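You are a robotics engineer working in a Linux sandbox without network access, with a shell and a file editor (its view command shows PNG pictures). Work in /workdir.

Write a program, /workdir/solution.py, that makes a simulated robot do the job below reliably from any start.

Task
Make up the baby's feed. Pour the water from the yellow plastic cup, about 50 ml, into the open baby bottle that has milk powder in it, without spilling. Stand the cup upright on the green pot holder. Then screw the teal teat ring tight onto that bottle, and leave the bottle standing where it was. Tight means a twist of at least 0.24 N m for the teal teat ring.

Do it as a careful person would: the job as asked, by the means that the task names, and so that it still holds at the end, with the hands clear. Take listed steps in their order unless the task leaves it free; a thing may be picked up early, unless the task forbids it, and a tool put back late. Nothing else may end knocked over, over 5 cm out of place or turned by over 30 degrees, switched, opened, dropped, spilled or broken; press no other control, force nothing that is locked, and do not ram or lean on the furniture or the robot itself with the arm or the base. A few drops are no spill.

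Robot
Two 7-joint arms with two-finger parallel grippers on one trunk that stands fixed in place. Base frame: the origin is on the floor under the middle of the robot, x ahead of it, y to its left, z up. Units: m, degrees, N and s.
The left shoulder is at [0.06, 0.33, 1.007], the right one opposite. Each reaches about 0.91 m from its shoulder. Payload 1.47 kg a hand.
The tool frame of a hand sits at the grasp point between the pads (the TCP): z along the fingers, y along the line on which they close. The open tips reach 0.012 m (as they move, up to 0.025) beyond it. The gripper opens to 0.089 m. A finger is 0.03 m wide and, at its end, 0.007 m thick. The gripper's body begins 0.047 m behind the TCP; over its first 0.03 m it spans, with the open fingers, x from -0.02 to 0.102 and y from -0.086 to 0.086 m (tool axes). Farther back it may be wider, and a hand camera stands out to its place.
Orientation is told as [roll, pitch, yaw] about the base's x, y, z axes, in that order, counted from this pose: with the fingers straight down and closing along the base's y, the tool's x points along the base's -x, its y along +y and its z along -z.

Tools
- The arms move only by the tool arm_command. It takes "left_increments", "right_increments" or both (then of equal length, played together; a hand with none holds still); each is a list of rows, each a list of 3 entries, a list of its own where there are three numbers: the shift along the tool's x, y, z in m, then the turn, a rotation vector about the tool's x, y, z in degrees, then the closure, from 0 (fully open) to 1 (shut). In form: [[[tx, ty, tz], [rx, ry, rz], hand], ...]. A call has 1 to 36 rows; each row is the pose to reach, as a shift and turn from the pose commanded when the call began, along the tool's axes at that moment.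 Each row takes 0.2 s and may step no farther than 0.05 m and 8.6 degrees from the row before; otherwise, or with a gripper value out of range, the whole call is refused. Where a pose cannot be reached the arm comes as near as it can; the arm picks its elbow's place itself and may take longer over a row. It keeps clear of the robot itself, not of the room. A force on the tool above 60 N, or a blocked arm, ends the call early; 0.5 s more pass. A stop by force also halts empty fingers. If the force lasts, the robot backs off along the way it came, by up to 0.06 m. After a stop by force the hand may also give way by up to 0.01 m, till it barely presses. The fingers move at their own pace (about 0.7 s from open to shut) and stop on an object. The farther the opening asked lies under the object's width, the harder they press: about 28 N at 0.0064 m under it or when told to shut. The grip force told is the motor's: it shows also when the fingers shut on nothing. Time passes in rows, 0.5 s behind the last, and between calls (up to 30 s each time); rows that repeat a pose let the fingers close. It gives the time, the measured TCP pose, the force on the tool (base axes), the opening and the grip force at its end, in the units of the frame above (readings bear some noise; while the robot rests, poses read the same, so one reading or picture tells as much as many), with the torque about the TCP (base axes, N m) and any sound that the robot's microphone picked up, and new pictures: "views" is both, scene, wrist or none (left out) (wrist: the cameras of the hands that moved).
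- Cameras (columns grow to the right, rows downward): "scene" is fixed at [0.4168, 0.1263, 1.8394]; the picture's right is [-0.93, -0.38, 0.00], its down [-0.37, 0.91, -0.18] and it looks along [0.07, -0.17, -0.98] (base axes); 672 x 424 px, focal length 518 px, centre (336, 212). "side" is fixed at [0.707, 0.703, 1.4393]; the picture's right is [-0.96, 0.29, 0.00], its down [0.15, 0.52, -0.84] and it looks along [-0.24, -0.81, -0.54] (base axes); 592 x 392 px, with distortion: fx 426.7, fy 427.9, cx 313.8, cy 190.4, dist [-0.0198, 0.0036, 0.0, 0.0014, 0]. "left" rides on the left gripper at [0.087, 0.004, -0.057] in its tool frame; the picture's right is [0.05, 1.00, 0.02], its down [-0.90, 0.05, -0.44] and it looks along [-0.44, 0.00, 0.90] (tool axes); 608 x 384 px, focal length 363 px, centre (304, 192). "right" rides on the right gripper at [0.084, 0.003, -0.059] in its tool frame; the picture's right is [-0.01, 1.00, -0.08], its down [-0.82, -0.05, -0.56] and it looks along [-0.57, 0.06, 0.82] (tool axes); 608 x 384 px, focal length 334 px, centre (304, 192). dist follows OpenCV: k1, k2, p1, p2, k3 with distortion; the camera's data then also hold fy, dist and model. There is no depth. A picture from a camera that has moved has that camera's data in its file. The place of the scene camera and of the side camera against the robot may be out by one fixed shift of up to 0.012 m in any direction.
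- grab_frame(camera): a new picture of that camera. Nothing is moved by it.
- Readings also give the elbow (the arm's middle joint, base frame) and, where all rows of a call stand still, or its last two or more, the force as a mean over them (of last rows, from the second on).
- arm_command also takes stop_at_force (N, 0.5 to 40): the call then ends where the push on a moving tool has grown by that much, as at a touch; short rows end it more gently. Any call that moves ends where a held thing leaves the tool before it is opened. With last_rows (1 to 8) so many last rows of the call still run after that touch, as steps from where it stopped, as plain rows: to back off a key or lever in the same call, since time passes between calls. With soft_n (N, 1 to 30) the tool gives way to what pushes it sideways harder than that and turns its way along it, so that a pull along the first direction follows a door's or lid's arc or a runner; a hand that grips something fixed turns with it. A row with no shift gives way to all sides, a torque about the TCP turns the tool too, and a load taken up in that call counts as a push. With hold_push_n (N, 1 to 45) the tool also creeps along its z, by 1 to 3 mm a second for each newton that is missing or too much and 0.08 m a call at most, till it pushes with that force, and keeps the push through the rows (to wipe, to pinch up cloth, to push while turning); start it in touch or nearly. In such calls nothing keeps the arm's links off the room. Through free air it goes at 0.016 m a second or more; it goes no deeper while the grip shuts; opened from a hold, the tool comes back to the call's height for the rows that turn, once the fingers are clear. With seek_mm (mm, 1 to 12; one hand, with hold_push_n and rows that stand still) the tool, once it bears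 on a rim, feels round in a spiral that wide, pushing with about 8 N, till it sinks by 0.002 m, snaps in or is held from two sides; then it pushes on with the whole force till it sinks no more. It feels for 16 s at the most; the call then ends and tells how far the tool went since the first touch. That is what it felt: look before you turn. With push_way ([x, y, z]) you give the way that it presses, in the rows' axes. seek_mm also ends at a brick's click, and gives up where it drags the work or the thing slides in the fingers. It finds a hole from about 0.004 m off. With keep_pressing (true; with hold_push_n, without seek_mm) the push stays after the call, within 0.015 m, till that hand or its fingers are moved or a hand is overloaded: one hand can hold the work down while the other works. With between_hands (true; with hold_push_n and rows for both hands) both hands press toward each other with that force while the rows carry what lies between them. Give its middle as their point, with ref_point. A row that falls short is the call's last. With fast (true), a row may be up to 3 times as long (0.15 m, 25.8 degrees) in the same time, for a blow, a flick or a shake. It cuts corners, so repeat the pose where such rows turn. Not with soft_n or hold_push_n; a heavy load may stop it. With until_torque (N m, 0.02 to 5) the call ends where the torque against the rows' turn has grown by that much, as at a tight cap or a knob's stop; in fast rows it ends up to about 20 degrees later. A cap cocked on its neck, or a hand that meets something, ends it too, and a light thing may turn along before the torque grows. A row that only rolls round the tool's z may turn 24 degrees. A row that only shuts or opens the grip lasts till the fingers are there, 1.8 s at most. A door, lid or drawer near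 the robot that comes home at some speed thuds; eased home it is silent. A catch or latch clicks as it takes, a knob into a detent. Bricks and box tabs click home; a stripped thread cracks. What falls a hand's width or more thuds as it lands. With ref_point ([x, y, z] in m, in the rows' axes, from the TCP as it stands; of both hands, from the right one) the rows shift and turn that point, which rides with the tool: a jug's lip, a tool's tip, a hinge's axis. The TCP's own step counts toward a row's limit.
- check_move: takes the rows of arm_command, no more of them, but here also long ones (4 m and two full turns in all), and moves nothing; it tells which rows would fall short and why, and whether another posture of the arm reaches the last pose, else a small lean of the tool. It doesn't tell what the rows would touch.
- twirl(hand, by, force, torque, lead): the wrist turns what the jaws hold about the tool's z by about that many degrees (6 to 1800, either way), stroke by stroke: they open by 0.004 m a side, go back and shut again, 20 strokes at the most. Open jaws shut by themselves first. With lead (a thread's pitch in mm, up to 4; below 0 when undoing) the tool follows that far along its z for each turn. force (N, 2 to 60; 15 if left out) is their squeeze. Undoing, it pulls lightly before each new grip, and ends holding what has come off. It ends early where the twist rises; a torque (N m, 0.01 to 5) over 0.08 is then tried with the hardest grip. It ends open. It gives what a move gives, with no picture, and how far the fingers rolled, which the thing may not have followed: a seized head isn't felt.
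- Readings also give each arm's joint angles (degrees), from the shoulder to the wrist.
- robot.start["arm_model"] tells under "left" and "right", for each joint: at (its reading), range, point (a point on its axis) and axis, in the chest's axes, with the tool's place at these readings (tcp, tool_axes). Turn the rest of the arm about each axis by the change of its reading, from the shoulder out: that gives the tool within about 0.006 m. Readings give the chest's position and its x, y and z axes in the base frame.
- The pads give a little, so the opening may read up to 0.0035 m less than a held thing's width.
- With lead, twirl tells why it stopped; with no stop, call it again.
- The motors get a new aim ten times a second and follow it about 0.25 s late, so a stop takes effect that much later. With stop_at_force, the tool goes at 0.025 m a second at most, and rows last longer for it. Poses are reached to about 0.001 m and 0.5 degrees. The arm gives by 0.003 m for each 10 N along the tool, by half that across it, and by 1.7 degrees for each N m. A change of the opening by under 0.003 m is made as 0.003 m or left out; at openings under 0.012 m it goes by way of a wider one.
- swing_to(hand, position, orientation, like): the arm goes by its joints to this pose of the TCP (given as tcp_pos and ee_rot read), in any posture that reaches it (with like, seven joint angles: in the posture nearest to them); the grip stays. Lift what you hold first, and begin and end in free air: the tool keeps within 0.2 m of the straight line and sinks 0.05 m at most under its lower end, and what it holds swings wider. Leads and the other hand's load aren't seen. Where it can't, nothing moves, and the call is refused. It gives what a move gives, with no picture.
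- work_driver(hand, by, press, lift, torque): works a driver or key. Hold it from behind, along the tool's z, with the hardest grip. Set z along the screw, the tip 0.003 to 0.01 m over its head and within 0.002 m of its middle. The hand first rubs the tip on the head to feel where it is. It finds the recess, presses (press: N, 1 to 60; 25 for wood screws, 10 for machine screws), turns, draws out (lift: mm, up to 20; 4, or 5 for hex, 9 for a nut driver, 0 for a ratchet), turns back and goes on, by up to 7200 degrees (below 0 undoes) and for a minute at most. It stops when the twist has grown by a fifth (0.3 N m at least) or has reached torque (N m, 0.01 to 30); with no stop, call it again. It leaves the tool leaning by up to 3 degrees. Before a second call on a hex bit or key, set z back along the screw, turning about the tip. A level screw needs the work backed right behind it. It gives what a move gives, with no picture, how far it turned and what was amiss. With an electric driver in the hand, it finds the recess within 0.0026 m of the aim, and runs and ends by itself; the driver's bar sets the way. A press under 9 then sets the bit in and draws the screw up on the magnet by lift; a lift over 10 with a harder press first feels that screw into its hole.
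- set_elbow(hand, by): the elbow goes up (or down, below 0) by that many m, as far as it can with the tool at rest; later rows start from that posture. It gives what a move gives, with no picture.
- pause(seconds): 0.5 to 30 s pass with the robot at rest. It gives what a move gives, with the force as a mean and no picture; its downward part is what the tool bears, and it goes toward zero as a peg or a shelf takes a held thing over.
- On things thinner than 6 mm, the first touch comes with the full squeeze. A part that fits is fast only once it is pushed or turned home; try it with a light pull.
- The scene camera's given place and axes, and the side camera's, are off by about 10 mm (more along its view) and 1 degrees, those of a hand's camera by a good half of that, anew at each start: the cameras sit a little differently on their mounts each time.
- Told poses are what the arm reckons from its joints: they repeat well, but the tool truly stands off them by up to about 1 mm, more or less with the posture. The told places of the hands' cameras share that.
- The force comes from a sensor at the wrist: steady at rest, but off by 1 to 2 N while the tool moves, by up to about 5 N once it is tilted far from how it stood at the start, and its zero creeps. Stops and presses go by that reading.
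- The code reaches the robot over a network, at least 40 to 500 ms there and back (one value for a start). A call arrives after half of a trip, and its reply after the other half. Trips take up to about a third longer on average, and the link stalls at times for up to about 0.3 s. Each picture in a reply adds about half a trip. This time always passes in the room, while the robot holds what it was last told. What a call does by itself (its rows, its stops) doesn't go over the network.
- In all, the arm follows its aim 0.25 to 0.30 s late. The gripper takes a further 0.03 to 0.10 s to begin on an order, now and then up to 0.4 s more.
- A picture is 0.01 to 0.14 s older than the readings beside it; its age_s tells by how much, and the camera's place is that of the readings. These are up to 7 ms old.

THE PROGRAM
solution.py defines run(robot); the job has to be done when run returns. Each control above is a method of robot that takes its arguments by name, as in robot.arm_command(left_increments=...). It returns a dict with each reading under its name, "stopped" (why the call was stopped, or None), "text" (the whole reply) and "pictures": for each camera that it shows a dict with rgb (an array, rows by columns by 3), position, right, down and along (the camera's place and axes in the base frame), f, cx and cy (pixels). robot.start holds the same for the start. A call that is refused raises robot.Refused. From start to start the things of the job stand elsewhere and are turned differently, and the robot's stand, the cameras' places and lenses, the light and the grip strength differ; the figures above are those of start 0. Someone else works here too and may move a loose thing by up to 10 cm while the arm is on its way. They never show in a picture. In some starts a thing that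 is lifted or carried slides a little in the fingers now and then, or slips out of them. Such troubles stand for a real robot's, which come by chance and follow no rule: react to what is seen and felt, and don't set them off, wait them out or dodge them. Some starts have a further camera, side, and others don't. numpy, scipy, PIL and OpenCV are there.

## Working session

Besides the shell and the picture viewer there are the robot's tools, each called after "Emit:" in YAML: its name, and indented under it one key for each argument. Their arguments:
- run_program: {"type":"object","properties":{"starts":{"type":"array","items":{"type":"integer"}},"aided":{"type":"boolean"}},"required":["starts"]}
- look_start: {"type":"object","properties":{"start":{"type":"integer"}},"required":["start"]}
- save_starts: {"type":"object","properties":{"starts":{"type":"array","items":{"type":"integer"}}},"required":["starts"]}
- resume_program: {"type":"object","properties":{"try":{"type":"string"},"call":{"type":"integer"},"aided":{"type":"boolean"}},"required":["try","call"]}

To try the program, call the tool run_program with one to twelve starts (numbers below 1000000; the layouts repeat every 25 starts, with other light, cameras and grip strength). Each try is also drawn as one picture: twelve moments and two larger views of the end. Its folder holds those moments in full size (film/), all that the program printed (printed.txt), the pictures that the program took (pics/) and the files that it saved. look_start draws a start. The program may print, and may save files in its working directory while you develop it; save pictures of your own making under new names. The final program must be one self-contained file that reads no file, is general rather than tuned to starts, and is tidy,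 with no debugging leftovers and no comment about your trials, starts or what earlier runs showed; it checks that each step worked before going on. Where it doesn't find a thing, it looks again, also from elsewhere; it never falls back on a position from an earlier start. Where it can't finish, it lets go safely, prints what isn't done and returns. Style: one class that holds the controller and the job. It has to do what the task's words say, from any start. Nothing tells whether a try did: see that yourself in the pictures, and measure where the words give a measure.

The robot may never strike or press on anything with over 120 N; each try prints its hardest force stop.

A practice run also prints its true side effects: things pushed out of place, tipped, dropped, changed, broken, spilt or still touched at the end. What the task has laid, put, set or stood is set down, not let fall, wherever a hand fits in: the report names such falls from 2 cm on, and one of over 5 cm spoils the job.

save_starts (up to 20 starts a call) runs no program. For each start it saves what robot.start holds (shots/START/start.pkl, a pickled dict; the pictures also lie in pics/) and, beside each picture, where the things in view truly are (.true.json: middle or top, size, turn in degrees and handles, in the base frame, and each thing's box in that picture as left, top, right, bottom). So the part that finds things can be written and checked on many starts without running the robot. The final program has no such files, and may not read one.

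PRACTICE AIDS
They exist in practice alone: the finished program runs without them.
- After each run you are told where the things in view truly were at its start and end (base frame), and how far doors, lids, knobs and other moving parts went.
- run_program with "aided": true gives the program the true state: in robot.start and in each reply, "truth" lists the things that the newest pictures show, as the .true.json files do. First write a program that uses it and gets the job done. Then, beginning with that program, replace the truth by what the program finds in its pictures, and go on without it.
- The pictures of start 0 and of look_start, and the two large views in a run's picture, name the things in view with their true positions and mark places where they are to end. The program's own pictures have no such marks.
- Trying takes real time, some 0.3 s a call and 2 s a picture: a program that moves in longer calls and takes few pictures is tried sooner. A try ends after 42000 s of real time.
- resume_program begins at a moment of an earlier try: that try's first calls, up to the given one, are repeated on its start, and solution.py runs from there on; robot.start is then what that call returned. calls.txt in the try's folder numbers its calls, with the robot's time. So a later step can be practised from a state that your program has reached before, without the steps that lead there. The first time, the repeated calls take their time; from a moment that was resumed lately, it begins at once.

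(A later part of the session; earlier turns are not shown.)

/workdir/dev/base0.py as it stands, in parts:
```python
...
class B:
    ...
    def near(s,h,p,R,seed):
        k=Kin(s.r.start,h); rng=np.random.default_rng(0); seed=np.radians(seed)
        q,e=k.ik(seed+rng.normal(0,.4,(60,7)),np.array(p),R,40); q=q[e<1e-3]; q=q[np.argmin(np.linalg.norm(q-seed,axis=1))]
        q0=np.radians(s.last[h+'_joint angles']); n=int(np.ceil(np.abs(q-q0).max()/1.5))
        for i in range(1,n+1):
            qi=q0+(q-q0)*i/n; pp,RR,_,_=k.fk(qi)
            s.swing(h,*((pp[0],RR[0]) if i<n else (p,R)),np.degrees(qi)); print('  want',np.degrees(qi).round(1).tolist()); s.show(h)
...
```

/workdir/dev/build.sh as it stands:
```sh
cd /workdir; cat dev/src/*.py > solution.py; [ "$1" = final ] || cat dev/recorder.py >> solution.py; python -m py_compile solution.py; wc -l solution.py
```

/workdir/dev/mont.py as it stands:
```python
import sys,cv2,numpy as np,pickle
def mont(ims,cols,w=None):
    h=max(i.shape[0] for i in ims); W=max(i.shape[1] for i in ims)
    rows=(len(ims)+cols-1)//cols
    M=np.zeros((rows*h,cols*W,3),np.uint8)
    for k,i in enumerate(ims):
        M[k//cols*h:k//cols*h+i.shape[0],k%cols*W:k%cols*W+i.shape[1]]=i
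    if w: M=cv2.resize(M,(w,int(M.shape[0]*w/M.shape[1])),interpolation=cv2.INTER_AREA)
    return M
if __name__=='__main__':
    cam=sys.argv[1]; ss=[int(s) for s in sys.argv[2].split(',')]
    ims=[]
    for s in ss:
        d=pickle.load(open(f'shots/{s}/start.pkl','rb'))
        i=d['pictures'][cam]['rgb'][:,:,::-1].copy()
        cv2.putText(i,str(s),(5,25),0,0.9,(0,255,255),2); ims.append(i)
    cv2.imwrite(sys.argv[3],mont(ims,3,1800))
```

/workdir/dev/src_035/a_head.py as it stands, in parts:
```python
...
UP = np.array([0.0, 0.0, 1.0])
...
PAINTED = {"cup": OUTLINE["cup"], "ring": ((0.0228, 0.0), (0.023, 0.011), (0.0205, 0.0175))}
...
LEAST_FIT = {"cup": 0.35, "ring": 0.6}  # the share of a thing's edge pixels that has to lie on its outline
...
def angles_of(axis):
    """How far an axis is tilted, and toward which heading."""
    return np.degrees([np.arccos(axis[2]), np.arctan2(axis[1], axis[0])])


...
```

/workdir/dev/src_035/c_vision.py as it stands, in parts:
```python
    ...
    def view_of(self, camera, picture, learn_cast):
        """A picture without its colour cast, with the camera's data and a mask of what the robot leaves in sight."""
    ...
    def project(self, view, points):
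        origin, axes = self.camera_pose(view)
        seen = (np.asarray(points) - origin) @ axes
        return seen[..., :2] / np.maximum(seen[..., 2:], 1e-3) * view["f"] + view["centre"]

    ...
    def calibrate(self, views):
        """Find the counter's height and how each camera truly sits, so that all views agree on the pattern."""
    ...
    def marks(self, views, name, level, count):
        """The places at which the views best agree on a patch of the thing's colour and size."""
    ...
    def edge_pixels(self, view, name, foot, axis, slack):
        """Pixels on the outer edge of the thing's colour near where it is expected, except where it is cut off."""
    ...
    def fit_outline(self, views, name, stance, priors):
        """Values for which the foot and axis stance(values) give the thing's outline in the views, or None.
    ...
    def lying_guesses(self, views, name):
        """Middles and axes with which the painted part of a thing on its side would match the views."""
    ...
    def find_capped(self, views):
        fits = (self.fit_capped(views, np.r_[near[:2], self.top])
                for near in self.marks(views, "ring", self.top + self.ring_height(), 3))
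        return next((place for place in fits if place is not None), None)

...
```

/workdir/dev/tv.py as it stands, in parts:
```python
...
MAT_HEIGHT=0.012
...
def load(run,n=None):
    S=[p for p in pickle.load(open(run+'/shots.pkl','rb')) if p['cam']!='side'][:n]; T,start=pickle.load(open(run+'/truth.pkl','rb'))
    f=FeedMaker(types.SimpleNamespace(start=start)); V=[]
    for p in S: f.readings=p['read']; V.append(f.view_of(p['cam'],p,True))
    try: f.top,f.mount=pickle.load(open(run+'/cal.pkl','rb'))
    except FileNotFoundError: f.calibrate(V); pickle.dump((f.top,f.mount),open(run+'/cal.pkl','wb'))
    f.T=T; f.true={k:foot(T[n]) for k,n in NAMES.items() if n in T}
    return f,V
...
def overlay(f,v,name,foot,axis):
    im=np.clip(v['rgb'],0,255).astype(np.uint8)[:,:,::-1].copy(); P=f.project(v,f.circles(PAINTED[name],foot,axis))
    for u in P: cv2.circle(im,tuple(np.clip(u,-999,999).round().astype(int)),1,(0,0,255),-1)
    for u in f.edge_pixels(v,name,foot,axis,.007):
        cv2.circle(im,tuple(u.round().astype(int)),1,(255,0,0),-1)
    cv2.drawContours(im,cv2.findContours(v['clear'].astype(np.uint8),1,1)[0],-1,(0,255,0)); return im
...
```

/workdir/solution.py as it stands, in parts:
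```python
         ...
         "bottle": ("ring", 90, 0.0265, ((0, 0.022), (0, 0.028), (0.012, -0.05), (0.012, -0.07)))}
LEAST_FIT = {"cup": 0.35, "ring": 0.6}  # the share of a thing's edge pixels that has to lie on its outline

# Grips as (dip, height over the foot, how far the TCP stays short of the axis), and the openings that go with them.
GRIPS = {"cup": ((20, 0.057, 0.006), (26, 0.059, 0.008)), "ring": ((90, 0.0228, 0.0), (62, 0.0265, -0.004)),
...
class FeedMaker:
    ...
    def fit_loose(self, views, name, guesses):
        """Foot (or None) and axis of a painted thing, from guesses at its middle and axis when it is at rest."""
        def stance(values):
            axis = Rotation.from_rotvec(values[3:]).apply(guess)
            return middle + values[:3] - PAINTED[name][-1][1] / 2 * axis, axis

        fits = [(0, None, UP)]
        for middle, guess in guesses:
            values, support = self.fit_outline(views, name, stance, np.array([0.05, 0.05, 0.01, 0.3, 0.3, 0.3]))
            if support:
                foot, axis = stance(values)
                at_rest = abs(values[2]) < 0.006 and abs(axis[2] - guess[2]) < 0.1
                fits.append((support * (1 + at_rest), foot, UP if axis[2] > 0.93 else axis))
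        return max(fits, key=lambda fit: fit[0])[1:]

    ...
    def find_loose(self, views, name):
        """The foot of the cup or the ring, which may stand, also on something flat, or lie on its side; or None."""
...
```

```bash
cd /workdir && cat > dev/t5.py <<'EOF'
import sys; sys.path.insert(0,'dev')
exec(open('dev/tv.py').read())
run='runs/035_start2007'
f,V=load(run,19)
S=pickle.load(open(run+'/shots.pkl','rb'))
print([(i,p['cam']) for i,p in enumerate(S) if p['cam']=='scene'])
i0=[i for i,p in enumerate(S) if p['cam']=='scene'][2]
W=[]
for p in S[i0:i0+19]:
    f.readings=p['read']; W.append(dict(f.view_of(p['cam'],p,True),rgb=p['rgb']))
m1={k:v.copy() for k,v in f.mount.items()}; t1=f.top
def cands(views,name):
    middle = f.top + PAINTED[name][-1][1] / 2
    guesses = [(np.r_[near[:2], middle + base], UP) for near in f.marks(views, name, f.top + 0.008, 3) for base in (0, MAT_HEIGHT)]
    for middle,guess in guesses+list(f.lying_guesses(views,name)):
        def stance(values):
            axis = Rotation.from_rotvec(values[3:]).apply(guess)
            return middle + values[:3] - PAINTED[name][-1][1] / 2 * axis, axis
        v,s=f.fit_outline(views,name,stance,np.array([0.05, 0.05, 0.01, 0.3, 0.3, 0.3]))
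        print(' ',middle*1e3,angles_of(guess),s,None if v is None else (v[:3]*1e3,angles_of(stance(v)[1]),(stance(v)[0]-f.true[name])*1e3))
print('first survey', t1, {k:v*1e3 for k,v in m1.items()}); cands(V,'ring')
print('second survey, first calibration'); cands(W,'ring')
f.calibrate(W); print('second', f.top,{k:v*1e3 for k,v in f.mount.items()}); cands(W,'ring')
tiles=[]
for v in W:
    u=f.project(v,f.true['ring']+[0,0,.01]).round().astype(int)
    if 20<u[0]<590 and 20<u[1]<364:
        im=overlay(f,v,'ring',f.true['ring'],UP); im=cv2.copyMakeBorder(im,50,50,50,50,0); tiles.append(cv2.resize(im[u[1]:u[1]+100,u[0]:u[0]+100],None,fx=3,fy=3))
while len(tiles)%5: tiles.append(tiles[0]*0)
cv2.imwrite('dev/m1.png',np.vstack([np.hstack(tiles[i:i+5]) for i in range(0,len(tiles),5)]))
EOF
python dev/t5.py
```

```text
[(0, 'scene'), (21, 'scene'), (29, 'scene'), (50, 'scene')]
first survey 0.8460237123788366 {'left': array([ 7.8, -0.7, 12.7, -1.8,  2.3,  5.1]), 'right': array([-1.5, -1.7,  2.6, 11.8, -1.7,  4. ]), 'scene': array([-1.9, -2.5, -7.9, -2.5, -2.3,  0.4])}
  [ 515.  -195.   854.8] [0. 0.] 168 (array([ 2.4, -3.5,  3.6]), array([  1., 133.]), array([-1.5,  0.4,  2.6]))
  [ 515.  -195.   866.8] [0. 0.] 156 (array([ 2.2, -3.2, -8.2]), array([  4.6, 129.7]), array([-1.3,  0.3,  2.9]))
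  [ 515. -195.  870.] [115. -45.] 104 (array([  3.7,  -3.6, -18.9]), array([165.3, -33.1]), array([-2.1,  1.6, 12.6]))
second survey, first calibration
  [ 515.  -200.   854.8] [0. 0.] 121 (array([1.9, 2. , 3.9]), array([  5.5, 116.4]), array([-1.8,  0.3,  2.9]))
  [ 515.  -200.   866.8] [0. 0.] 123 (array([ 1.9,  2.1, -8.1]), array([  5.4, 116.6]), array([-1.8,  0.3,  2.9]))
  [ 515. -195.  870.] [115. -45.] 80 (array([  3.3,  -3.5, -20.1]), array([171.4,  -8.7]), array([-2. ,  0.7, 11.6]))
second 0.8482408030781026 {'left': array([ 7.6, -1. , 10.3,  0.7,  1.7,  5.4]), 'right': array([-1.5, -3.1, -0.2, 12.1, -1.2,  4.8]), 'scene': array([ -1.2,  -4.8, -11.9,  -3.6,  -2.8,   1. ])}
  [ 515. -200.  857.] [0. 0.] 96 (array([2.4, 2.2, 0.2]), array([ 30.5, 102. ]), array([-0.7, -3.2,  2.6]))
  [ 515. -200.  869.] [0. 0.] 89 (array([  2.6,   2.4, -13.2]), array([33.6, 95.8]), array([-0.9, -3.4,  1.5]))
  [ 515.  -195.   872.2] [115. -30.] 71 (array([  4.5,  -4.1, -18. ]), array([161.2, -16.2]), array([-2.2,  0.6, 15.5]))
```

View /workdir/dev/m1.png

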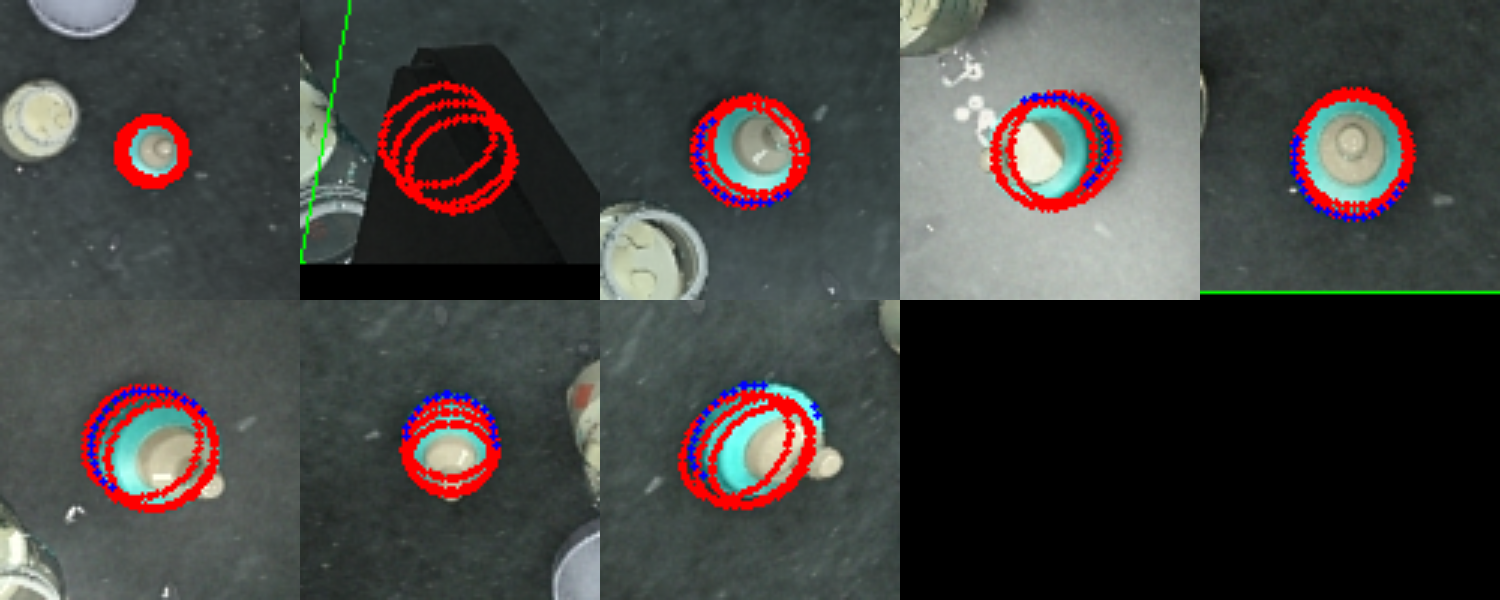

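```bash
cd /workdir && nproc && free -g | head -2 && cat > dev/t6.py <<'EOF'
import sys; sys.path.insert(0,'dev')
exec(open('dev/tv.py').read())
from multiprocessing import Pool
def stats(f,views,name):
    middle = f.top + PAINTED[name][-1][1] / 2
    out=[]
    guesses = [(np.r_[near[:2], middle + base], UP) for near in f.marks(views, name, f.top + 0.008, 1) for base in (0, MAT_HEIGHT)]
    keep=dict(LEAST_FIT)
    for middle,guess in guesses:
        def stance(values):
            axis = Rotation.from_rotvec(values[3:]).apply(guess)
            return middle + values[:3] - PAINTED[name][-1][1] / 2 * axis, axis
        v,s=f.fit_outline(views,name,stance,np.array([0.05, 0.05, 0.01, 0.3, 0.3, 0.3]))
        out.append('none' if v is None else 't%.0f s%d'%(angles_of(stance(v)[1])[0],s))
    near=np.r_[guesses[0][0][:2],f.top]
    LEAST_FIT[name]=0
    v,s=f.fit_outline(views,name,lambda values:(near+values,UP),np.array([.05,.05,.0005]))
    n=sum(len(f.edge_pixels(w,name,near+v,UP,.006)) for w in views)
    LEAST_FIT.update(keep)
    return ' '.join(out)+' | rest s%d share %.2f'%(s,s/n)
def one(run):
    try:
        f,V=load(run,19); r=run+' '+stats(f,V,'ring')
        S=pickle.load(open(run+'/shots.pkl','rb'))
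        cams=[p['cam'] for p in S]
        for i in range(19,len(S)-18):
            if cams[i]=='scene' and cams[i+1:i+9]==['left']*8:
                W=[]
                for p in S[i:i+19]:
                    f.readings=p['read']; W.append(f.view_of(p['cam'],p,True))
                f.calibrate(W)
                if f.find_capped(W) is None:
                    try: r+='\n      again@%d '%i+stats(f,W,'ring')
                    except Exception as e: r+='\n      again@%d %r'%(i,e)
                break
        return r
    except Exception as e: return run+' '+repr(e)
runs=[r[:-10] for r in sorted(glob.glob('runs/03[1245]*/shots.pkl'))]
with Pool(3) as p:
    for r in p.imap(one,runs): print(r,flush=True)
EOF
OMP_NUM_THREADS=1 OPENBLAS_NUM_THREADS=1 timeout 570 python dev/t6.py
```

```text
2
               total        used        free      shared  buff/cache   available
Mem:               3           0           3           0           0           3
runs/031_start2002 t13 s152 t12 s164 | rest s153 share 0.96
runs/031_start2003 t5 s188 t5 s197 | rest s192 share 0.98
runs/031_start2004 t2 s203 t3 s201 | rest s206 share 0.99
runs/031_start2005 t8 s203 t8 s202 | rest s193 share 0.92
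runs/031_start2007 t1 s160 t2 s160 | rest s150 share 0.86
runs/031_start2018 t8 s103 t9 s104 | rest s104 share 0.99
runs/031_start2021 t6 s162 t5 s162 | rest s160 share 0.99
runs/031_start2022 t6 s143 t6 s144 | rest s142 share 0.94
runs/031_start2023 t6 s193 t7 s186 | rest s189 share 0.97
runs/031_start2024 t2 s160 t3 s168 | rest s151 share 0.98
runs/032_start2008 t5 s208 t5 s212 | rest s207 share 0.94
runs/032_start2010 t3 s207 t3 s204 | rest s205 share 1.00
runs/032_start2013 t8 s182 t9 s181 | rest s188 share 0.98
runs/032_start2019 t9 s179 t10 s178 | rest s181 share 0.99
runs/032_start2020 t4 s213 t3 s214 | rest s213 share 0.99
runs/032_start2026 t3 s210 t3 s214 | rest s211 share 0.99
runs/032_start2031 t6 s186 t6 s188 | rest s179 share 0.94
runs/032_start2040 t7 s235 t10 s226 | rest s230 share 0.98
runs/032_start2042 t2 s197 t3 s199 | rest s201 share 1.02
runs/032_start2049 t8 s174 t6 s168 | rest s173 share 0.99
runs/034_start2002 t12 s154 t15 s162 | rest s153 share 0.94
runs/034_start2003 t3 s184 t3 s192 | rest s188 share 0.98
runs/034_start2013 t10 s183 t11 s177 | rest s181 share 0.94
runs/034_start2020 t6 s211 t5 s210 | rest s213 share 0.99
runs/034_start2021 t7 s158 t7 s162 | rest s162 share 0.99
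runs/034_start2022 t4 s143 t5 s139 | rest s138 share 0.92
      again@48 TypeError("unsupported operand type(s) for +: 'float' and 'NoneType'")
runs/034_start2026 t4 s211 t5 s211 | rest s208 share 0.99
      again@48 TypeError("unsupported operand type(s) for +: 'float' and 'NoneType'")
runs/034_start2040 t3 s238 t3 s236 | rest s236 share 0.98
runs/034_start3007 t5 s184 t6 s188 | rest s199 share 0.97
runs/035_start2002 t10 s151 t11 s159 | rest s151 share 0.93
      again@48 TypeError("unsupported operand type(s) for +: 'float' and 'NoneType'")
runs/035_start2003 t4 s192 t5 s192 | rest s190 share 1.03
      again@29 t11 s179 t11 s180 | rest s164 share 0.97
runs/035_start2007 t1 s168 t5 s156 | rest s152 share 0.88
      again@29 t30 s96 t34 s89 | rest s96 share 0.82
runs/035_start2013 t5 s193 t7 s180 | rest s188 share 0.95
      again@29 t6 s145 t8 s148 | rest s150 share 1.00
runs/035_start2021 t8 s166 t7 s167 | rest s161 share 0.95
      again@29 t6 s195 t6 s196 | rest s186 share 0.94
runs/035_start2022 t6 s138 t4 s146 | rest s141 share 0.95
      again@48 TypeError("unsupported operand type(s) for +: 'float' and 'NoneType'")
runs/035_start2023 t4 s187 t4 s189 | rest s188 share 0.95
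      again@29 t5 s190 t5 s185 | rest s189 share 0.97
```

```bash
cd /workdir && grep -n "0.93 else axis\|^LEAST_FIT" dev/src/*.py && python - <<'EOF'
import glob
for p in glob.glob('dev/src/*.py'):
    s=open(p).read(); t=s.replace("UP if axis[2] > 0.93 else axis","UP if axis[2] > LEAST_UPRIGHT[name] else axis")
    t=t.replace("that has to lie on its outline\n",'that has to lie on its outline\nLEAST_UPRIGHT = {"cup": 0.93, "ring": 0.7}  # the cosine of the fitted tilt up to which a thing counts as standing\n')
    if t!=s: open(p,'w').write(t); print('edited',p)
EOF
cp solution.py /tmp/sol_036.py; sh dev/build.sh final; diff /tmp/sol_036.py solution.py; awk 'length>120' solution.py | wc -l; md5sum solution.py
cat >> dev/t5.py <<'EOF'
f.lying={}; print('ring', (f.find_loose(W,'ring')-f.true['ring'])*1e3, f.lying)
print('cup', f.find_loose(W,'cup')*1e3, {k:angles_of(v) for k,v in f.lying.items()})
EOF
python dev/t5.py | tail -2; cp -r dev/src dev/src_037; df -h /workdir | tail -1
```

```text
dev/src/a_head.py:64:LEAST_FIT = {"cup": 0.35, "ring": 0.6}  # the share of a thing's edge pixels that has to lie on its outline
dev/src/c_vision.py:332:                fits.append((support * (1 + at_rest), foot, UP if axis[2] > 0.93 else axis))
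edited dev/src/a_head.py
edited dev/src/c_vision.py
1582 solution.py
64a65
> LEAST_UPRIGHT = {"cup": 0.93, "ring": 0.7}  # the cosine of the fitted tilt up to which a thing counts as standing
880c881
<                 fits.append((support * (1 + at_rest), foot, UP if axis[2] > 0.93 else axis))
---
>                 fits.append((support * (1 + at_rest), foot, UP if axis[2] > LEAST_UPRIGHT[name] else axis))
0
7462918f36bf429b6650e1eab7dd8e03  solution.py
ring [-1.3 -0.2  1.2] {}
cup [582.1 101.1 877.3] {'cup': array([  85.6, -105.6])}
/dev/vda        252G  8.8G   73G  11% /
```

Emit:
run_program:
  starts: [5000,5001,5002,5003,5004,5005,5006,5007,5008]

```text
start 5000: the program ran to its end; ended at 350 s after 190 calls; force stops 0; side effects: none; picture: runs/037_start5000/film.png
truly, at the start (base frame, m): plastic cup middle [0.481, -0.121, 0.904], turned 179.0 degrees; baby bottle middle [0.619, -0.03, 0.9], turned 118.0 degrees; pot holder middle [0.645, 0.214, 0.86], turned 109.0 degrees; teal teat ring middle [0.537, -0.205, 0.881], turned -100.0 degrees
truly, at the end (base frame, m): plastic cup middle [0.646, 0.209, 0.914], turned -138.0 degrees; baby bottle middle [0.62, -0.03, 0.9], turned 118.0 degrees; pot holder middle [0.645, 0.213, 0.86], turned 109.0 degrees
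truly, parts that move: kettle lid turns from 0 (shut) to 80 (open) degrees: -0 at the start, -0 to -0 on the way, -0 at the end; kettle switch turns from 0 (shut) to 12 (open) degrees: 0 at the start, 0 to 0 on the way, 0 at the end
The ring is tight at 0.43 N m after 793 degrees.
The feed is made up.

start 5001: the program ran to its end; ended at 490 s after 226 calls; force stops 0; side effects: none; picture: runs/037_start5001/film.png
truly, at the start (base frame, m): plastic cup middle [0.415, 0.072, 0.896], turned -10.0 degrees; baby bottle middle [0.609, -0.259, 0.892], turned -86.0 degrees; pot holder middle [0.67, 0.179, 0.852], turned -155.0 degrees; kettle switch middle [0.581, -0.389, 1.035], turned to 0.0 degrees (shut 0.0, open 12.0); jar lid middle [0.607, -0.084, 0.853], turned -142.0 degrees
truly, at the end (base frame, m): plastic cup middle [0.672, 0.175, 0.907], turned 42.0 degrees; baby bottle middle [0.609, -0.259, 0.892], turned -85.0 degrees; pot holder middle [0.671, 0.179, 0.852], turned -155.0 degrees; kettle switch middle [0.581, -0.389, 1.035], turned to 0.0 degrees (shut 0.0, open 12.0)
truly, parts that move: kettle switch turns from 0 (shut) to 12 (open) degrees: 0 at the start, 0 to 0 on the way, 0 at the end; right socket switch turns from -7 (shut) to 7 (open) degrees: -7 at the start, -7 to -7 on the way, -7 at the end; kettle lid turns from 0 (shut) to 80 (open) degrees: -0 at the start, -0 to -0 on the way, -0 at the end; left socket switch turns from -7 (shut) to 7 (open) degrees: -7 at the start, -7 to -7 on the way, -7 at the end
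The ring is tight at 0.45 N m after 792 degrees.
The feed is made up.

start 5002: the program ran to its end; ended at 447 s after 223 calls; force stops 0; side effects: none; picture: runs/037_start5002/film.png
truly, at the start (base frame, m): plastic cup middle [0.573, -0.164, 0.903], turned 67.0 degrees; baby bottle middle [0.707, -0.244, 0.899], turned -10.0 degrees; pot holder middle [0.515, 0.212, 0.859], turned 83.0 degrees; milk powder jar middle [0.712, -0.006, 0.9], turned -150.0 degrees; measuring scoop middle [0.72, -0.026, 0.894], turned 120.0 degrees
truly, at the end (base frame, m): plastic cup middle [0.522, 0.211, 0.913], turned 130.0 degrees; baby bottle middle [0.707, -0.245, 0.899], turned -11.0 degrees; pot holder middle [0.516, 0.212, 0.859], turned 83.0 degrees; kettle switch middle [0.612, -0.509, 1.041], turned to 0.0 degrees (shut 0.0, open 12.0)
truly, parts that move: kettle switch turns from 0 (shut) to 12 (open) degrees: 0 at the start, 0 to 0 on the way, 0 at the end; kettle lid turns from 0 (shut) to 80 (open) degrees: -0 at the start, -0 to -0 on the way, -0 at the end
The ring is tight at 0.44 N m after 810 degrees.
The feed is made up.

start 5003: the program ran to its end; ended at 355 s after 191 calls; force stops 0; side effects: none; picture: runs/037_start5003/film.png
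truly, at the start (base frame, m): plastic cup middle [0.498, -0.25, 0.9], turned -68.0 degrees; baby bottle middle [0.561, -0.134, 0.896], turned -107.0 degrees; pot holder middle [0.704, 0.227, 0.856], turned -1.0 degrees
truly, at the end (base frame, m): plastic cup middle [0.698, 0.225, 0.91], turned -88.0 degrees; baby bottle middle [0.56, -0.133, 0.896], turned -106.0 degrees; pot holder middle [0.704, 0.228, 0.856], turned -1.0 degrees
truly, parts that move: kettle switch turns from 0 (shut) to 12 (open) degrees: 0 at the start, 0 to 0 on the way, 0 at the end; kettle lid turns from 0 (shut) to 80 (open) degrees: -0 at the start, -0 to -0 on the way, -0 at the end
The ring is tight at 0.42 N m after 788 degrees.
The feed is made up.

start 5004: the program ran to its end; ended at 430 s after 228 calls; force stops 0; side effects: none; picture: runs/037_start5004/film.png
truly, at the start (base frame, m): plastic cup middle [0.432, -0.246, 0.895], turned 38.0 degrees; baby bottle middle [0.786, -0.171, 0.891], turned -71.0 degrees; pot holder middle [0.821, 0.161, 0.85], turned 98.0 degrees
truly, at the end (base frame, m): plastic cup middle [0.818, 0.16, 0.905], turned 98.0 degrees; baby bottle middle [0.785, -0.17, 0.891], turned -71.0 degrees; pot holder middle [0.821, 0.161, 0.85], turned 98.0 degrees
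truly, parts that move: kettle switch turns from 0 (shut) to 12 (open) degrees: 0 at the start, 0 to 0 on the way, 0 at the end; kettle lid turns from 0 (shut) to 80 (open) degrees: -0 at the start, -0 to -0 on the way, -0 at the end
The ring is tight at 0.45 N m after 793 degrees.
The feed is made up.

start 5005: the program ran to its end; ended at 415 s after 190 calls; force stops 0; side effects: none; picture: runs/037_start5005/film.png
truly, at the start (base frame, m): plastic cup middle [0.568, -0.031, 0.9], turned -43.0 degrees; baby bottle middle [0.52, -0.152, 0.896], turned -105.0 degrees; pot holder middle [0.568, 0.297, 0.855], turned -145.0 degrees
truly, at the end (base frame, m): plastic cup middle [0.566, 0.288, 0.91], turned 2.0 degrees; baby bottle middle [0.52, -0.152, 0.896], turned -106.0 degrees; pot holder middle [0.568, 0.297, 0.855], turned -145.0 degrees
truly, parts that move: kettle lid turns from 0 (shut) to 80 (open) degrees: -0 at the start, -0 to -0 on the way, -0 at the end; kettle switch turns from 0 (shut) to 12 (open) degrees: 0 at the start, 0 to 0 on the way, 0 at the end
The ring is tight at 0.43 N m after 791 degrees.
The feed is made up.

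start 5006: the program ran to its end; ended at 471 s after 231 calls; force stops 0; side effects: none; picture: runs/037_start5006/film.png
truly, at the start (base frame, m): plastic cup middle [0.458, 0.343, 0.903], turned -131.0 degrees; baby bottle middle [0.716, 0.515, 0.899], turned 93.0 degrees; pot holder middle [0.276, 0.535, 0.858], turned 18.0 degrees; milk powder jar middle [0.537, 0.466, 0.9], turned -97.0 degrees; measuring scoop middle [0.557, 0.46, 0.893], turned 172.0 degrees; jar lid middle [0.643, 0.412, 0.859], turned -73.0 degrees
truly, at the end (base frame, m): plastic cup middle [0.279, 0.534, 0.913], turned -47.0 degrees; baby bottle middle [0.717, 0.513, 0.899], turned 98.0 degrees; pot holder middle [0.276, 0.536, 0.858], turned 18.0 degrees
truly, parts that move: ceiling light switch turns from -7 (shut) to 7 (open) degrees: 7 at the start, 7 to 7 on the way, 7 at the end; sink light switch turns from -7 (shut) to 7 (open) degrees: -7 at the start, -7 to -7 on the way, -7 at the end; right socket switch turns from -7 (shut) to 7 (open) degrees: -7 at the start, -7 to -7 on the way, -7 at the end; left socket switch turns from -7 (shut) to 7 (open) degrees: -7 at the start, -7 to -7 on the way, -7 at the end; kettle lid turns from 0 (shut) to 80 (open) degrees: -0 at the start, -0 to -0 on the way, -0 at the end; kettle switch turns from 0 (shut) to 12 (open) degrees: 0 at the start, 0 to 0 on the way, 0 at the end
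The ring is tight at 0.42 N m after 790 degrees.
The feed is made up.

start 5007: the program ran to its end; ended at 520 s after 292 calls; force stops 0; side effects: none; picture: runs/037_start5007/film.png
truly, at the start (base frame, m): plastic cup middle [0.58, 0.092, 0.897], turned -3.0 degrees; baby bottle middle [0.515, -0.113, 0.893], turned 31.0 degrees; pot holder middle [0.653, 0.254, 0.853], turned -82.0 degrees; teal teat ring middle [0.519, -0.199, 0.874], turned -112.0 degrees; kettle lid middle [0.679, -0.382, 1.032], turned to -0.0 degrees (shut 0.0, open 80.0); jar lid middle [0.624, -0.123, 0.854], turned -142.0 degrees
truly, at the end (base frame, m): plastic cup middle [0.649, 0.281, 0.907], turned 149.0 degrees; baby bottle middle [0.516, -0.112, 0.893], turned 31.0 degrees; pot holder middle [0.652, 0.281, 0.853], turned -87.0 degrees; kettle switch middle [0.633, -0.479, 1.036], turned to 0.0 degrees (shut 0.0, open 12.0)
truly, parts that move: kettle lid turns from 0 (shut) to 80 (open) degrees: -0 at the start, -0 to -0 on the way, -0 at the end; kettle switch turns from 0 (shut) to 12 (open) degrees: 0 at the start, 0 to 0 on the way, 0 at the end; left socket switch turns from -7 (shut) to 7 (open) degrees: -7 at the start, -7 to -7 on the way, -7 at the end; right socket switch turns from -7 (shut) to 7 (open) degrees: -7 at the start, -7 to -7 on the way, -7 at the end; right middle cupboard door turns from 0 (shut) to 92 (open) degrees: 0 at the start, 0 to 0 on the way, 0 at the end
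Trouble: the cup slipped out of the left hand
Trouble: the mat is out of sight
The ring is tight at 0.41 N m after 794 degrees.
The feed is made up.

start 5008: the program ran to its end; ended at 389 s after 192 calls; force stops 0; side effects: none; picture: runs/037_start5008/film.png
truly, at the start (base frame, m): plastic cup middle [0.453, -0.073, 0.902], turned -3.0 degrees; baby bottle middle [0.47, -0.292, 0.898], turned 173.0 degrees; pot holder middle [0.588, 0.126, 0.858], turned 108.0 degrees; kettle switch middle [0.647, -0.431, 1.04], turned to 0.0 degrees (shut 0.0, open 12.0)
truly, at the end (base frame, m): plastic cup middle [0.584, 0.121, 0.913], turned -46.0 degrees; baby bottle middle [0.47, -0.292, 0.898], turned 172.0 degrees; pot holder middle [0.588, 0.126, 0.858], turned 108.0 degrees
truly, parts that move: kettle switch turns from 0 (shut) to 12 (open) degrees: 0 at the start, 0 to 0 on the way, 0 at the end; kettle lid turns from 0 (shut) to 80 (open) degrees: -0 at the start, -0 to -0 on the way, -0 at the end
The ring is tight at 0.44 N m after 791 degrees.
The feed is made up.
```

View /workdir/runs/037_start5007/film.png

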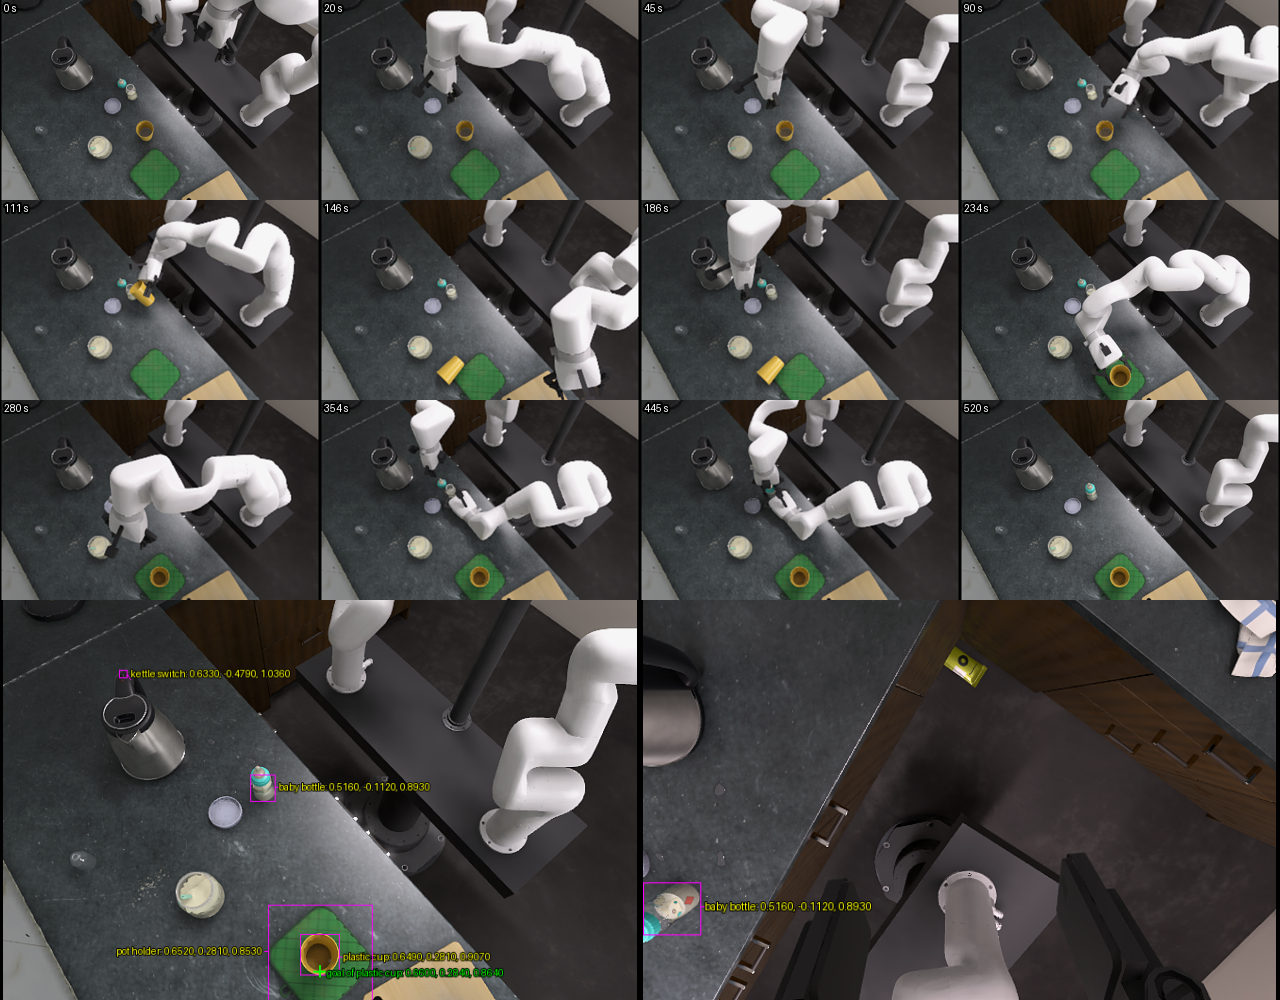

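```bash
cd /workdir && ls runs/037_start5007/pics | grep png | tr '\n' ' '; echo; sed -n 40,90p runs/037_start5007/calls.txt | cut -c1-200
```

```text
000_left.png 000_right.png 000_scene.png 000_side.png 004_scene.png 006_left.png 008_left.png 011_left.png 013_left.png 015_left.png 018_left.png 020_left.png 023_left.png 025_left.png 029_right.png 031_right.png 034_right.png 036_right.png 038_right.png 041_right.png 043_right.png 046_right.png 048_right.png 057_left.png 059_left.png 064_scene.png 066_right.png 068_left.png 073_left.png 076_left.png 083_left.png 086_left.png 092_left.png 097_scene.png 099_left.png 101_left.png 103_left.png 105_left.png 108_left.png 110_left.png 112_left.png 115_left.png 117_left.png 120_right.png 123_right.png 125_right.png 127_right.png 129_right.png 132_right.png 134_right.png 136_right.png 138_right.png 145_left.png 147_left.png 153_scene.png 157_right.png 160_right.png 165_left.png 170_left.png 175_scene.png 177_left.png 179_left.png 181_left.png 183_left.png 185_left.png 188_left.png 190_left.png 192_left.png 194_left.png 197_right.png 200_right.png 202_right.png 204_right.png 206_right.png 208_right.png 210_right.png 213_right.png 215_right.png 222_left.png 224_left.png 231_right.png 233_right.png 237_right.png 239_left.png 240_right.png 245_right.png 321_right.png 327_left.png 
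40 53.1 s grab_frame
41 57.2 s swing_to
42 84.3 s swing_to
43 87.0 s swing_to
44 88.8 s arm_command
45 90.2 s arm_command
46 90.2 s grab_frame
47 91.5 s arm_command
48 91.6 s grab_frame
49 95.5 s arm_command
50 96.5 s arm_command
51 99.8 s arm_command
52 99.8 s grab_frame
53 102.3 s swing_to
54 102.4 s grab_frame
55 105.1 s swing_to
56 105.1 s grab_frame
57 106.2 s arm_command
58 111.3 s arm_command
59 111.3 s grab_frame
60 112.4 s arm_command
61 115.4 s arm_command
62 115.5 s grab_frame
63 116.4 s arm_command
64 122.0 s arm_command
65 125.5 s pause
66 129.6 s arm_command
67 129.6 s grab_frame
68 130.5 s arm_command
69 134.5 s arm_command
70 134.6 s grab_frame
71 137.6 s arm_command
72 138.8 s pause
73 140.0 s arm_command
74 142.0 s arm_command
75 142.1 s grab_frame
76 143.4 s arm_command
77 145.7 s swing_to
78 147.7 s swing_to
79 147.8 s grab_frame
80 149.6 s swing_to
81 149.6 s grab_frame
82 150.9 s swing_to
83 151.0 s grab_frame
84 153.1 s swing_to
85 153.2 s grab_frame
86 155.3 s swing_to
87 155.3 s grab_frame
88 157.9 s swing_to
89 158.0 s grab_frame
90 160.9 s swing_to
```

```bash
cd /workdir && python - <<'EOF'
import cv2,numpy as np
d='runs/037_start5007/pics/'
N='059_left 068_left 076_left 083_left 086_left 092_left 097_scene 147_left 153_scene 157_right 160_right 165_left'.split()
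T=[]
for n in N:
    im=cv2.resize(cv2.imread(d+n+'.png'),(608,384)); cv2.putText(im,n,(5,20),0,.7,(255,0,255),2); T.append(im)
cv2.imwrite('dev/m1.png',np.vstack([np.hstack(T[i:i+3]) for i in range(0,12,3)]))
EOF
sed -n 1026,1060p solution.py; sed -n 1176,1240p solution.py; sed -n 1279,1340p solution.py; sed -n 1364,1426p solution.py
```

```text
    def grip(self, hand, opening):
        self.opening[hand] = opening
        self.follow(hand, [self.aim[hand]])

    def squeeze(self, hand, name):
        self.grip(hand, GRIP_WIDTH[name] - SQUEEZE)
        if not self.gripping(hand, name):
            self.readings = self.robot.pause(seconds=0.7)
        if not self.gripping(hand, name):
            raise RuntimeError(f"the {hand} fingers closed to {self.width(hand):.3f} m, which is not the {name}")

    def gripping(self, hand, name):
        return GRIP_RANGE[name][0] < self.width(hand) < GRIP_RANGE[name][1]

    def check_load(self, hand):
        """A load that has slid to a narrower part is still held; it is lost only if the fingers meet nothing."""
        if hand in self.held and not self.gripping(hand, self.held[hand].name):
            self.readings = self.robot.pause(seconds=0.7)
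            if self.width(hand) < self.opening[hand] + 0.001:
                self.astride[hand] = self.held.pop(hand).name
                raise RuntimeError(f"the {self.astride[hand]} slipped out of the {hand} hand")

    def touch_down(self, hand, level, early=0.006, beyond=0.025):
        """Lower the TCP till it bears on something at about that level. An early touch has to repeat itself."""
        last = np.inf
        for _ in range(4):
            lowest = shifted(self.aim[hand], (level - beyond - self.aim[hand][2]) * UP)
            count = int((self.aim[hand][2] - lowest[2]) / 0.002) + 1
            if not self.follow(hand, np.linspace(self.aim[hand], lowest, count + 1)[1:], stop_at_force=TOUCH_FORCE):
                raise RuntimeError(f"the {hand} hand felt nothing under its load")
            if self.aim[hand][2] < level + early or last - self.aim[hand][2] < 0.0015:
                return
            last = self.aim[hand][2]


    def watch(self, hand, name):
        """Find a thing again with the free hand and the scene camera. True if it is still at its place."""
        before, views = self.place[name], [self.look("scene")]
        place = None
        for way in self.ways_to_watch(hand, before + (name == "bottle") * LIP_HEIGHT * UP)[:12:4]:
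            self.travel(hand, way.posture)
            views.append(self.look(hand))
            place = self.refit(views, name, before)
            place = self.find(views, name) if place is None else place
            if place is not None:
                break
        self.travel(hand, PARKED)
        if place is None:
            raise RuntimeError(f"the {name} is out of sight")
        self.place[name] = place
        return distance(place, before) < 0.01

    def measure_cup(self, hand):
        """See how the cup sits in the fingers. Gives the view."""
        load, view = self.held[hand], self.look(hand)
        pivot = load.foot @ upright(load.dip)

        def stance(values):
            axis = upright(load.dip + values[3])
            return load.foot + pivot * (axis - upright(load.dip)) + values[:3], axis

        self.update_load(hand, view, stance, (0.01, 0.001, 0.01, 5))
        return view

    def water_share(self, hand):
        """See how the cup sits in the fingers. Gives the share of its inside that water turns from yellow to grey."""
        view, load, pose = self.measure_cup(hand), self.held[hand], self.measured(hand)
        radius, height = OUTLINE["cup"][1]
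        mouth = self.circles([(0.85 * radius, height)], foot_of(pose, load), axes_of(pose) @ upright(load.dip))
        inside = self.covered(view, mouth) > 0
        saturation = np.float32(view["hsv"][..., 1])
        return opened(inside & (saturation < 0.7 * np.percentile(saturation[inside], 70)), 6).sum() / inside.sum()

    def measure_ring(self, hand):
        """See how the ring sits in the fingers. Gives the view."""
        load, view = self.held[hand], self.look(hand)
        self.update_load(hand, view, lambda values: (load.foot + values[:3], upright(load.dip + values[3])),
                         (0.004, 0.001, 0.003, 3))
        if abs(load.dip - 90) < 3:
            load.dip = 90
        return view

    def update_load(self, hand, view, stance, priors):
        """Fit how the load sits; once it has clearly slid, without holding it to where it sat before."""
        def in_room(values):
            foot, axis = stance(values)
            return pose[:3] + axes_of(pose) @ foot, axes_of(pose) @ axis

        load, pose = self.held[hand], self.measured(hand)
        for freedom in (1, 3, 3):
            values, _ = self.fit_outline([view], load.name, in_room, np.multiply(priors, (freedom, 1, freedom, 1)))
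            if values is None:
                raise RuntimeError(f"the {load.name} is not seen in the {hand} hand")
            load.foot, load.dip = stance(values)[0], load.dip + values[3]
            if np.linalg.norm(values[:3]) < 0.002:
                break

    # ---------------------------------------------------------------- handling

    def release(self, hand):
        """Open the fingers and draw them back. Gives a view of what they let go, taken on the way out."""
        self.grip(hand, APPROACH_OPENING[self.astride[hand]])
        _, back, hover = self.retreat(hand, self.aim[hand])
        self.move(hand, [back], 0.08)
        del self.astride[hand]
        view = self.look(hand)
        self.move(hand, [hover])
        return view

    def carry(self, hand, path):
        self.move(hand, path, 0.15, 30)

    def bring_over(self, hand, foot):
        name = self.held[hand].name
        path = self.first(self.ways_to_stand(hand, *self.state(hand), foot), f"put the {name} down").path
        self.carry(hand, path)
        if name == "bottle":
            self.bottle_turn += path[-1, 3] - path[0, 3]

    def set_down(self, hand, foot):
        """Lower the load on a place under it, let go, and see that it stands there."""
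        load = self.held[hand]
        if load.name == "cup":
            self.measure_cup(hand)
        end = standing_pose(load, foot, self.aim[hand][3])
        self.move(hand, [shifted(end, 0.025 * UP)], 0.1)
        self.touch_down(hand, end[2])
        self.astride[hand], self.place[load.name] = self.held.pop(hand).name, foot
        self.check([self.release(hand)], load.name, 0.025)

    def shift(self, name, foot):
        way = self.first([self.plan_shift(name, foot)], "move the " + name)
        self.pick(way)
        self.bring_over(way.hand, foot)
        self.set_down(way.hand, foot)
        self.travel(way.hand, PARKED)

    def clear_hands(self):
        """Put down what is carried, let go of what is held, and park the arms."""
        for hand in sorted(HANDS, key=lambda hand: -self.aim[hand][2]):
            if hand in self.held:
                self.put_aside(hand)
            elif hand in self.astride:
                self.release(hand)
            elif self.aim[hand][2] < self.top + HOVER - 0.01:
                ahead = shifted(self.aim[hand], STAND_OFF * axes_of(self.aim[hand])[:, 2])
                self.move(hand, self.retreat(hand, ahead)[2:])
            self.travel(hand, PARKED)

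    def put_aside(self, hand):
        load = self.held[hand]
        spots = [self.place["mat"]] if load.name == "cup" and self.poured else []
        for spot in itertools.chain(spots, itertools.islice(self.free_spots(load.name), 12)):
            if self.ways_to_stand(hand, *self.state(hand), spot):
                self.bring_over(hand, spot)
                return self.set_down(hand, spot)
        raise RuntimeError(f"there is no place to put the {load.name}")

    # ---------------------------------------------------------------- the job

    def make_handy(self, pouring, capping):

    def pour(self):
        if "cup" in self.lying:
            raise RuntimeError("the cup has fallen over with its water")
        if not self.make_handy(True, True) and not self.make_handy(True, False):
            self.bring_near("cup")
            self.make_handy(True, False)
        grasp = self.first([self.plan_pouring()], "pour")
        hand = grasp.hand
        self.pick(grasp)
        for _ in range(3):
            way = self.first(self.ways_to_pour(hand, *self.state(hand)), "pour")
            self.carry(hand, way.path)
            if self.watch(OTHER[hand], "bottle"):
                return self.empty_cup(hand, way.option)
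        raise RuntimeError("the bottle does not stay at its place")

    def tilt_to(self, hand, option, tilt, rate):
        """Tilt the cup about its lip, evenly at so many degrees a second but for the first and the last rows."""
        load, now = self.held[hand], abs(self.aim[hand][4])
        self.move(hand, [self.pouring_pose(load, *option, now)], 0.04, 10)
        ramp = np.array([0.15, 0.5, 0.85])
        shares = np.cumsum(np.r_[ramp, np.ones(max(0, round(abs(tilt - now) / rate / ROW_SECONDS) - 3)), ramp[::-1]])
        tilts = now + (tilt - now) * shares / shares[-1]
        self.follow(hand, [self.pouring_pose(load, *option, tilt) for tilt in tilts])

    def drain(self, hand, option):
        """Pour in one even stream, let the cup drip, and tilt it back. Gives the water's share that is then seen."""
        self.tilt_to(hand, option, FULL_TILT, POURING_RATE)
        self.readings = self.robot.pause(seconds=3)
        self.tilt_to(hand, option, FLOW_TILT, 20)
        return self.water_share(hand)

    def empty_cup(self, hand, option):
        """Aim the lip while the water still stays in, then pour. Grey that a second tilt leaves is just a wet film."""
        try:
            self.measure_cup(hand)
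            self.tilt_to(hand, option, 45, 12)
            self.measure_cup(hand)
            self.tilt_to(hand, option, FLOW_TILT, 6)
            empty = max(0.03, self.water_share(hand) / 2)
            after = self.drain(hand, option)
            self.poured = after < empty or not empty < self.drain(hand, option) < after - 0.03
        finally:
            if hand in self.held:
                self.tilt_to(hand, option, 0, 20)
        self.measure_cup(hand)
        if not self.poured:
            raise RuntimeError("water is still running out of the cup")

    def stand_cup(self):
        if not self.holder("cup"):
            if self.plan_shift("cup", self.place["mat"]) is None:
                self.bring_near("cup")
            self.pick(self.first([self.plan_shift("cup", self.place["mat"])], "move the cup"))
        hand = self.holder("cup")
        for _ in range(3):
            self.bring_over(hand, self.place["mat"])
            if self.watch(OTHER[hand], "mat"):
                break
        self.set_down(hand, self.place["mat"])
        self.travel(hand, PARKED)
```

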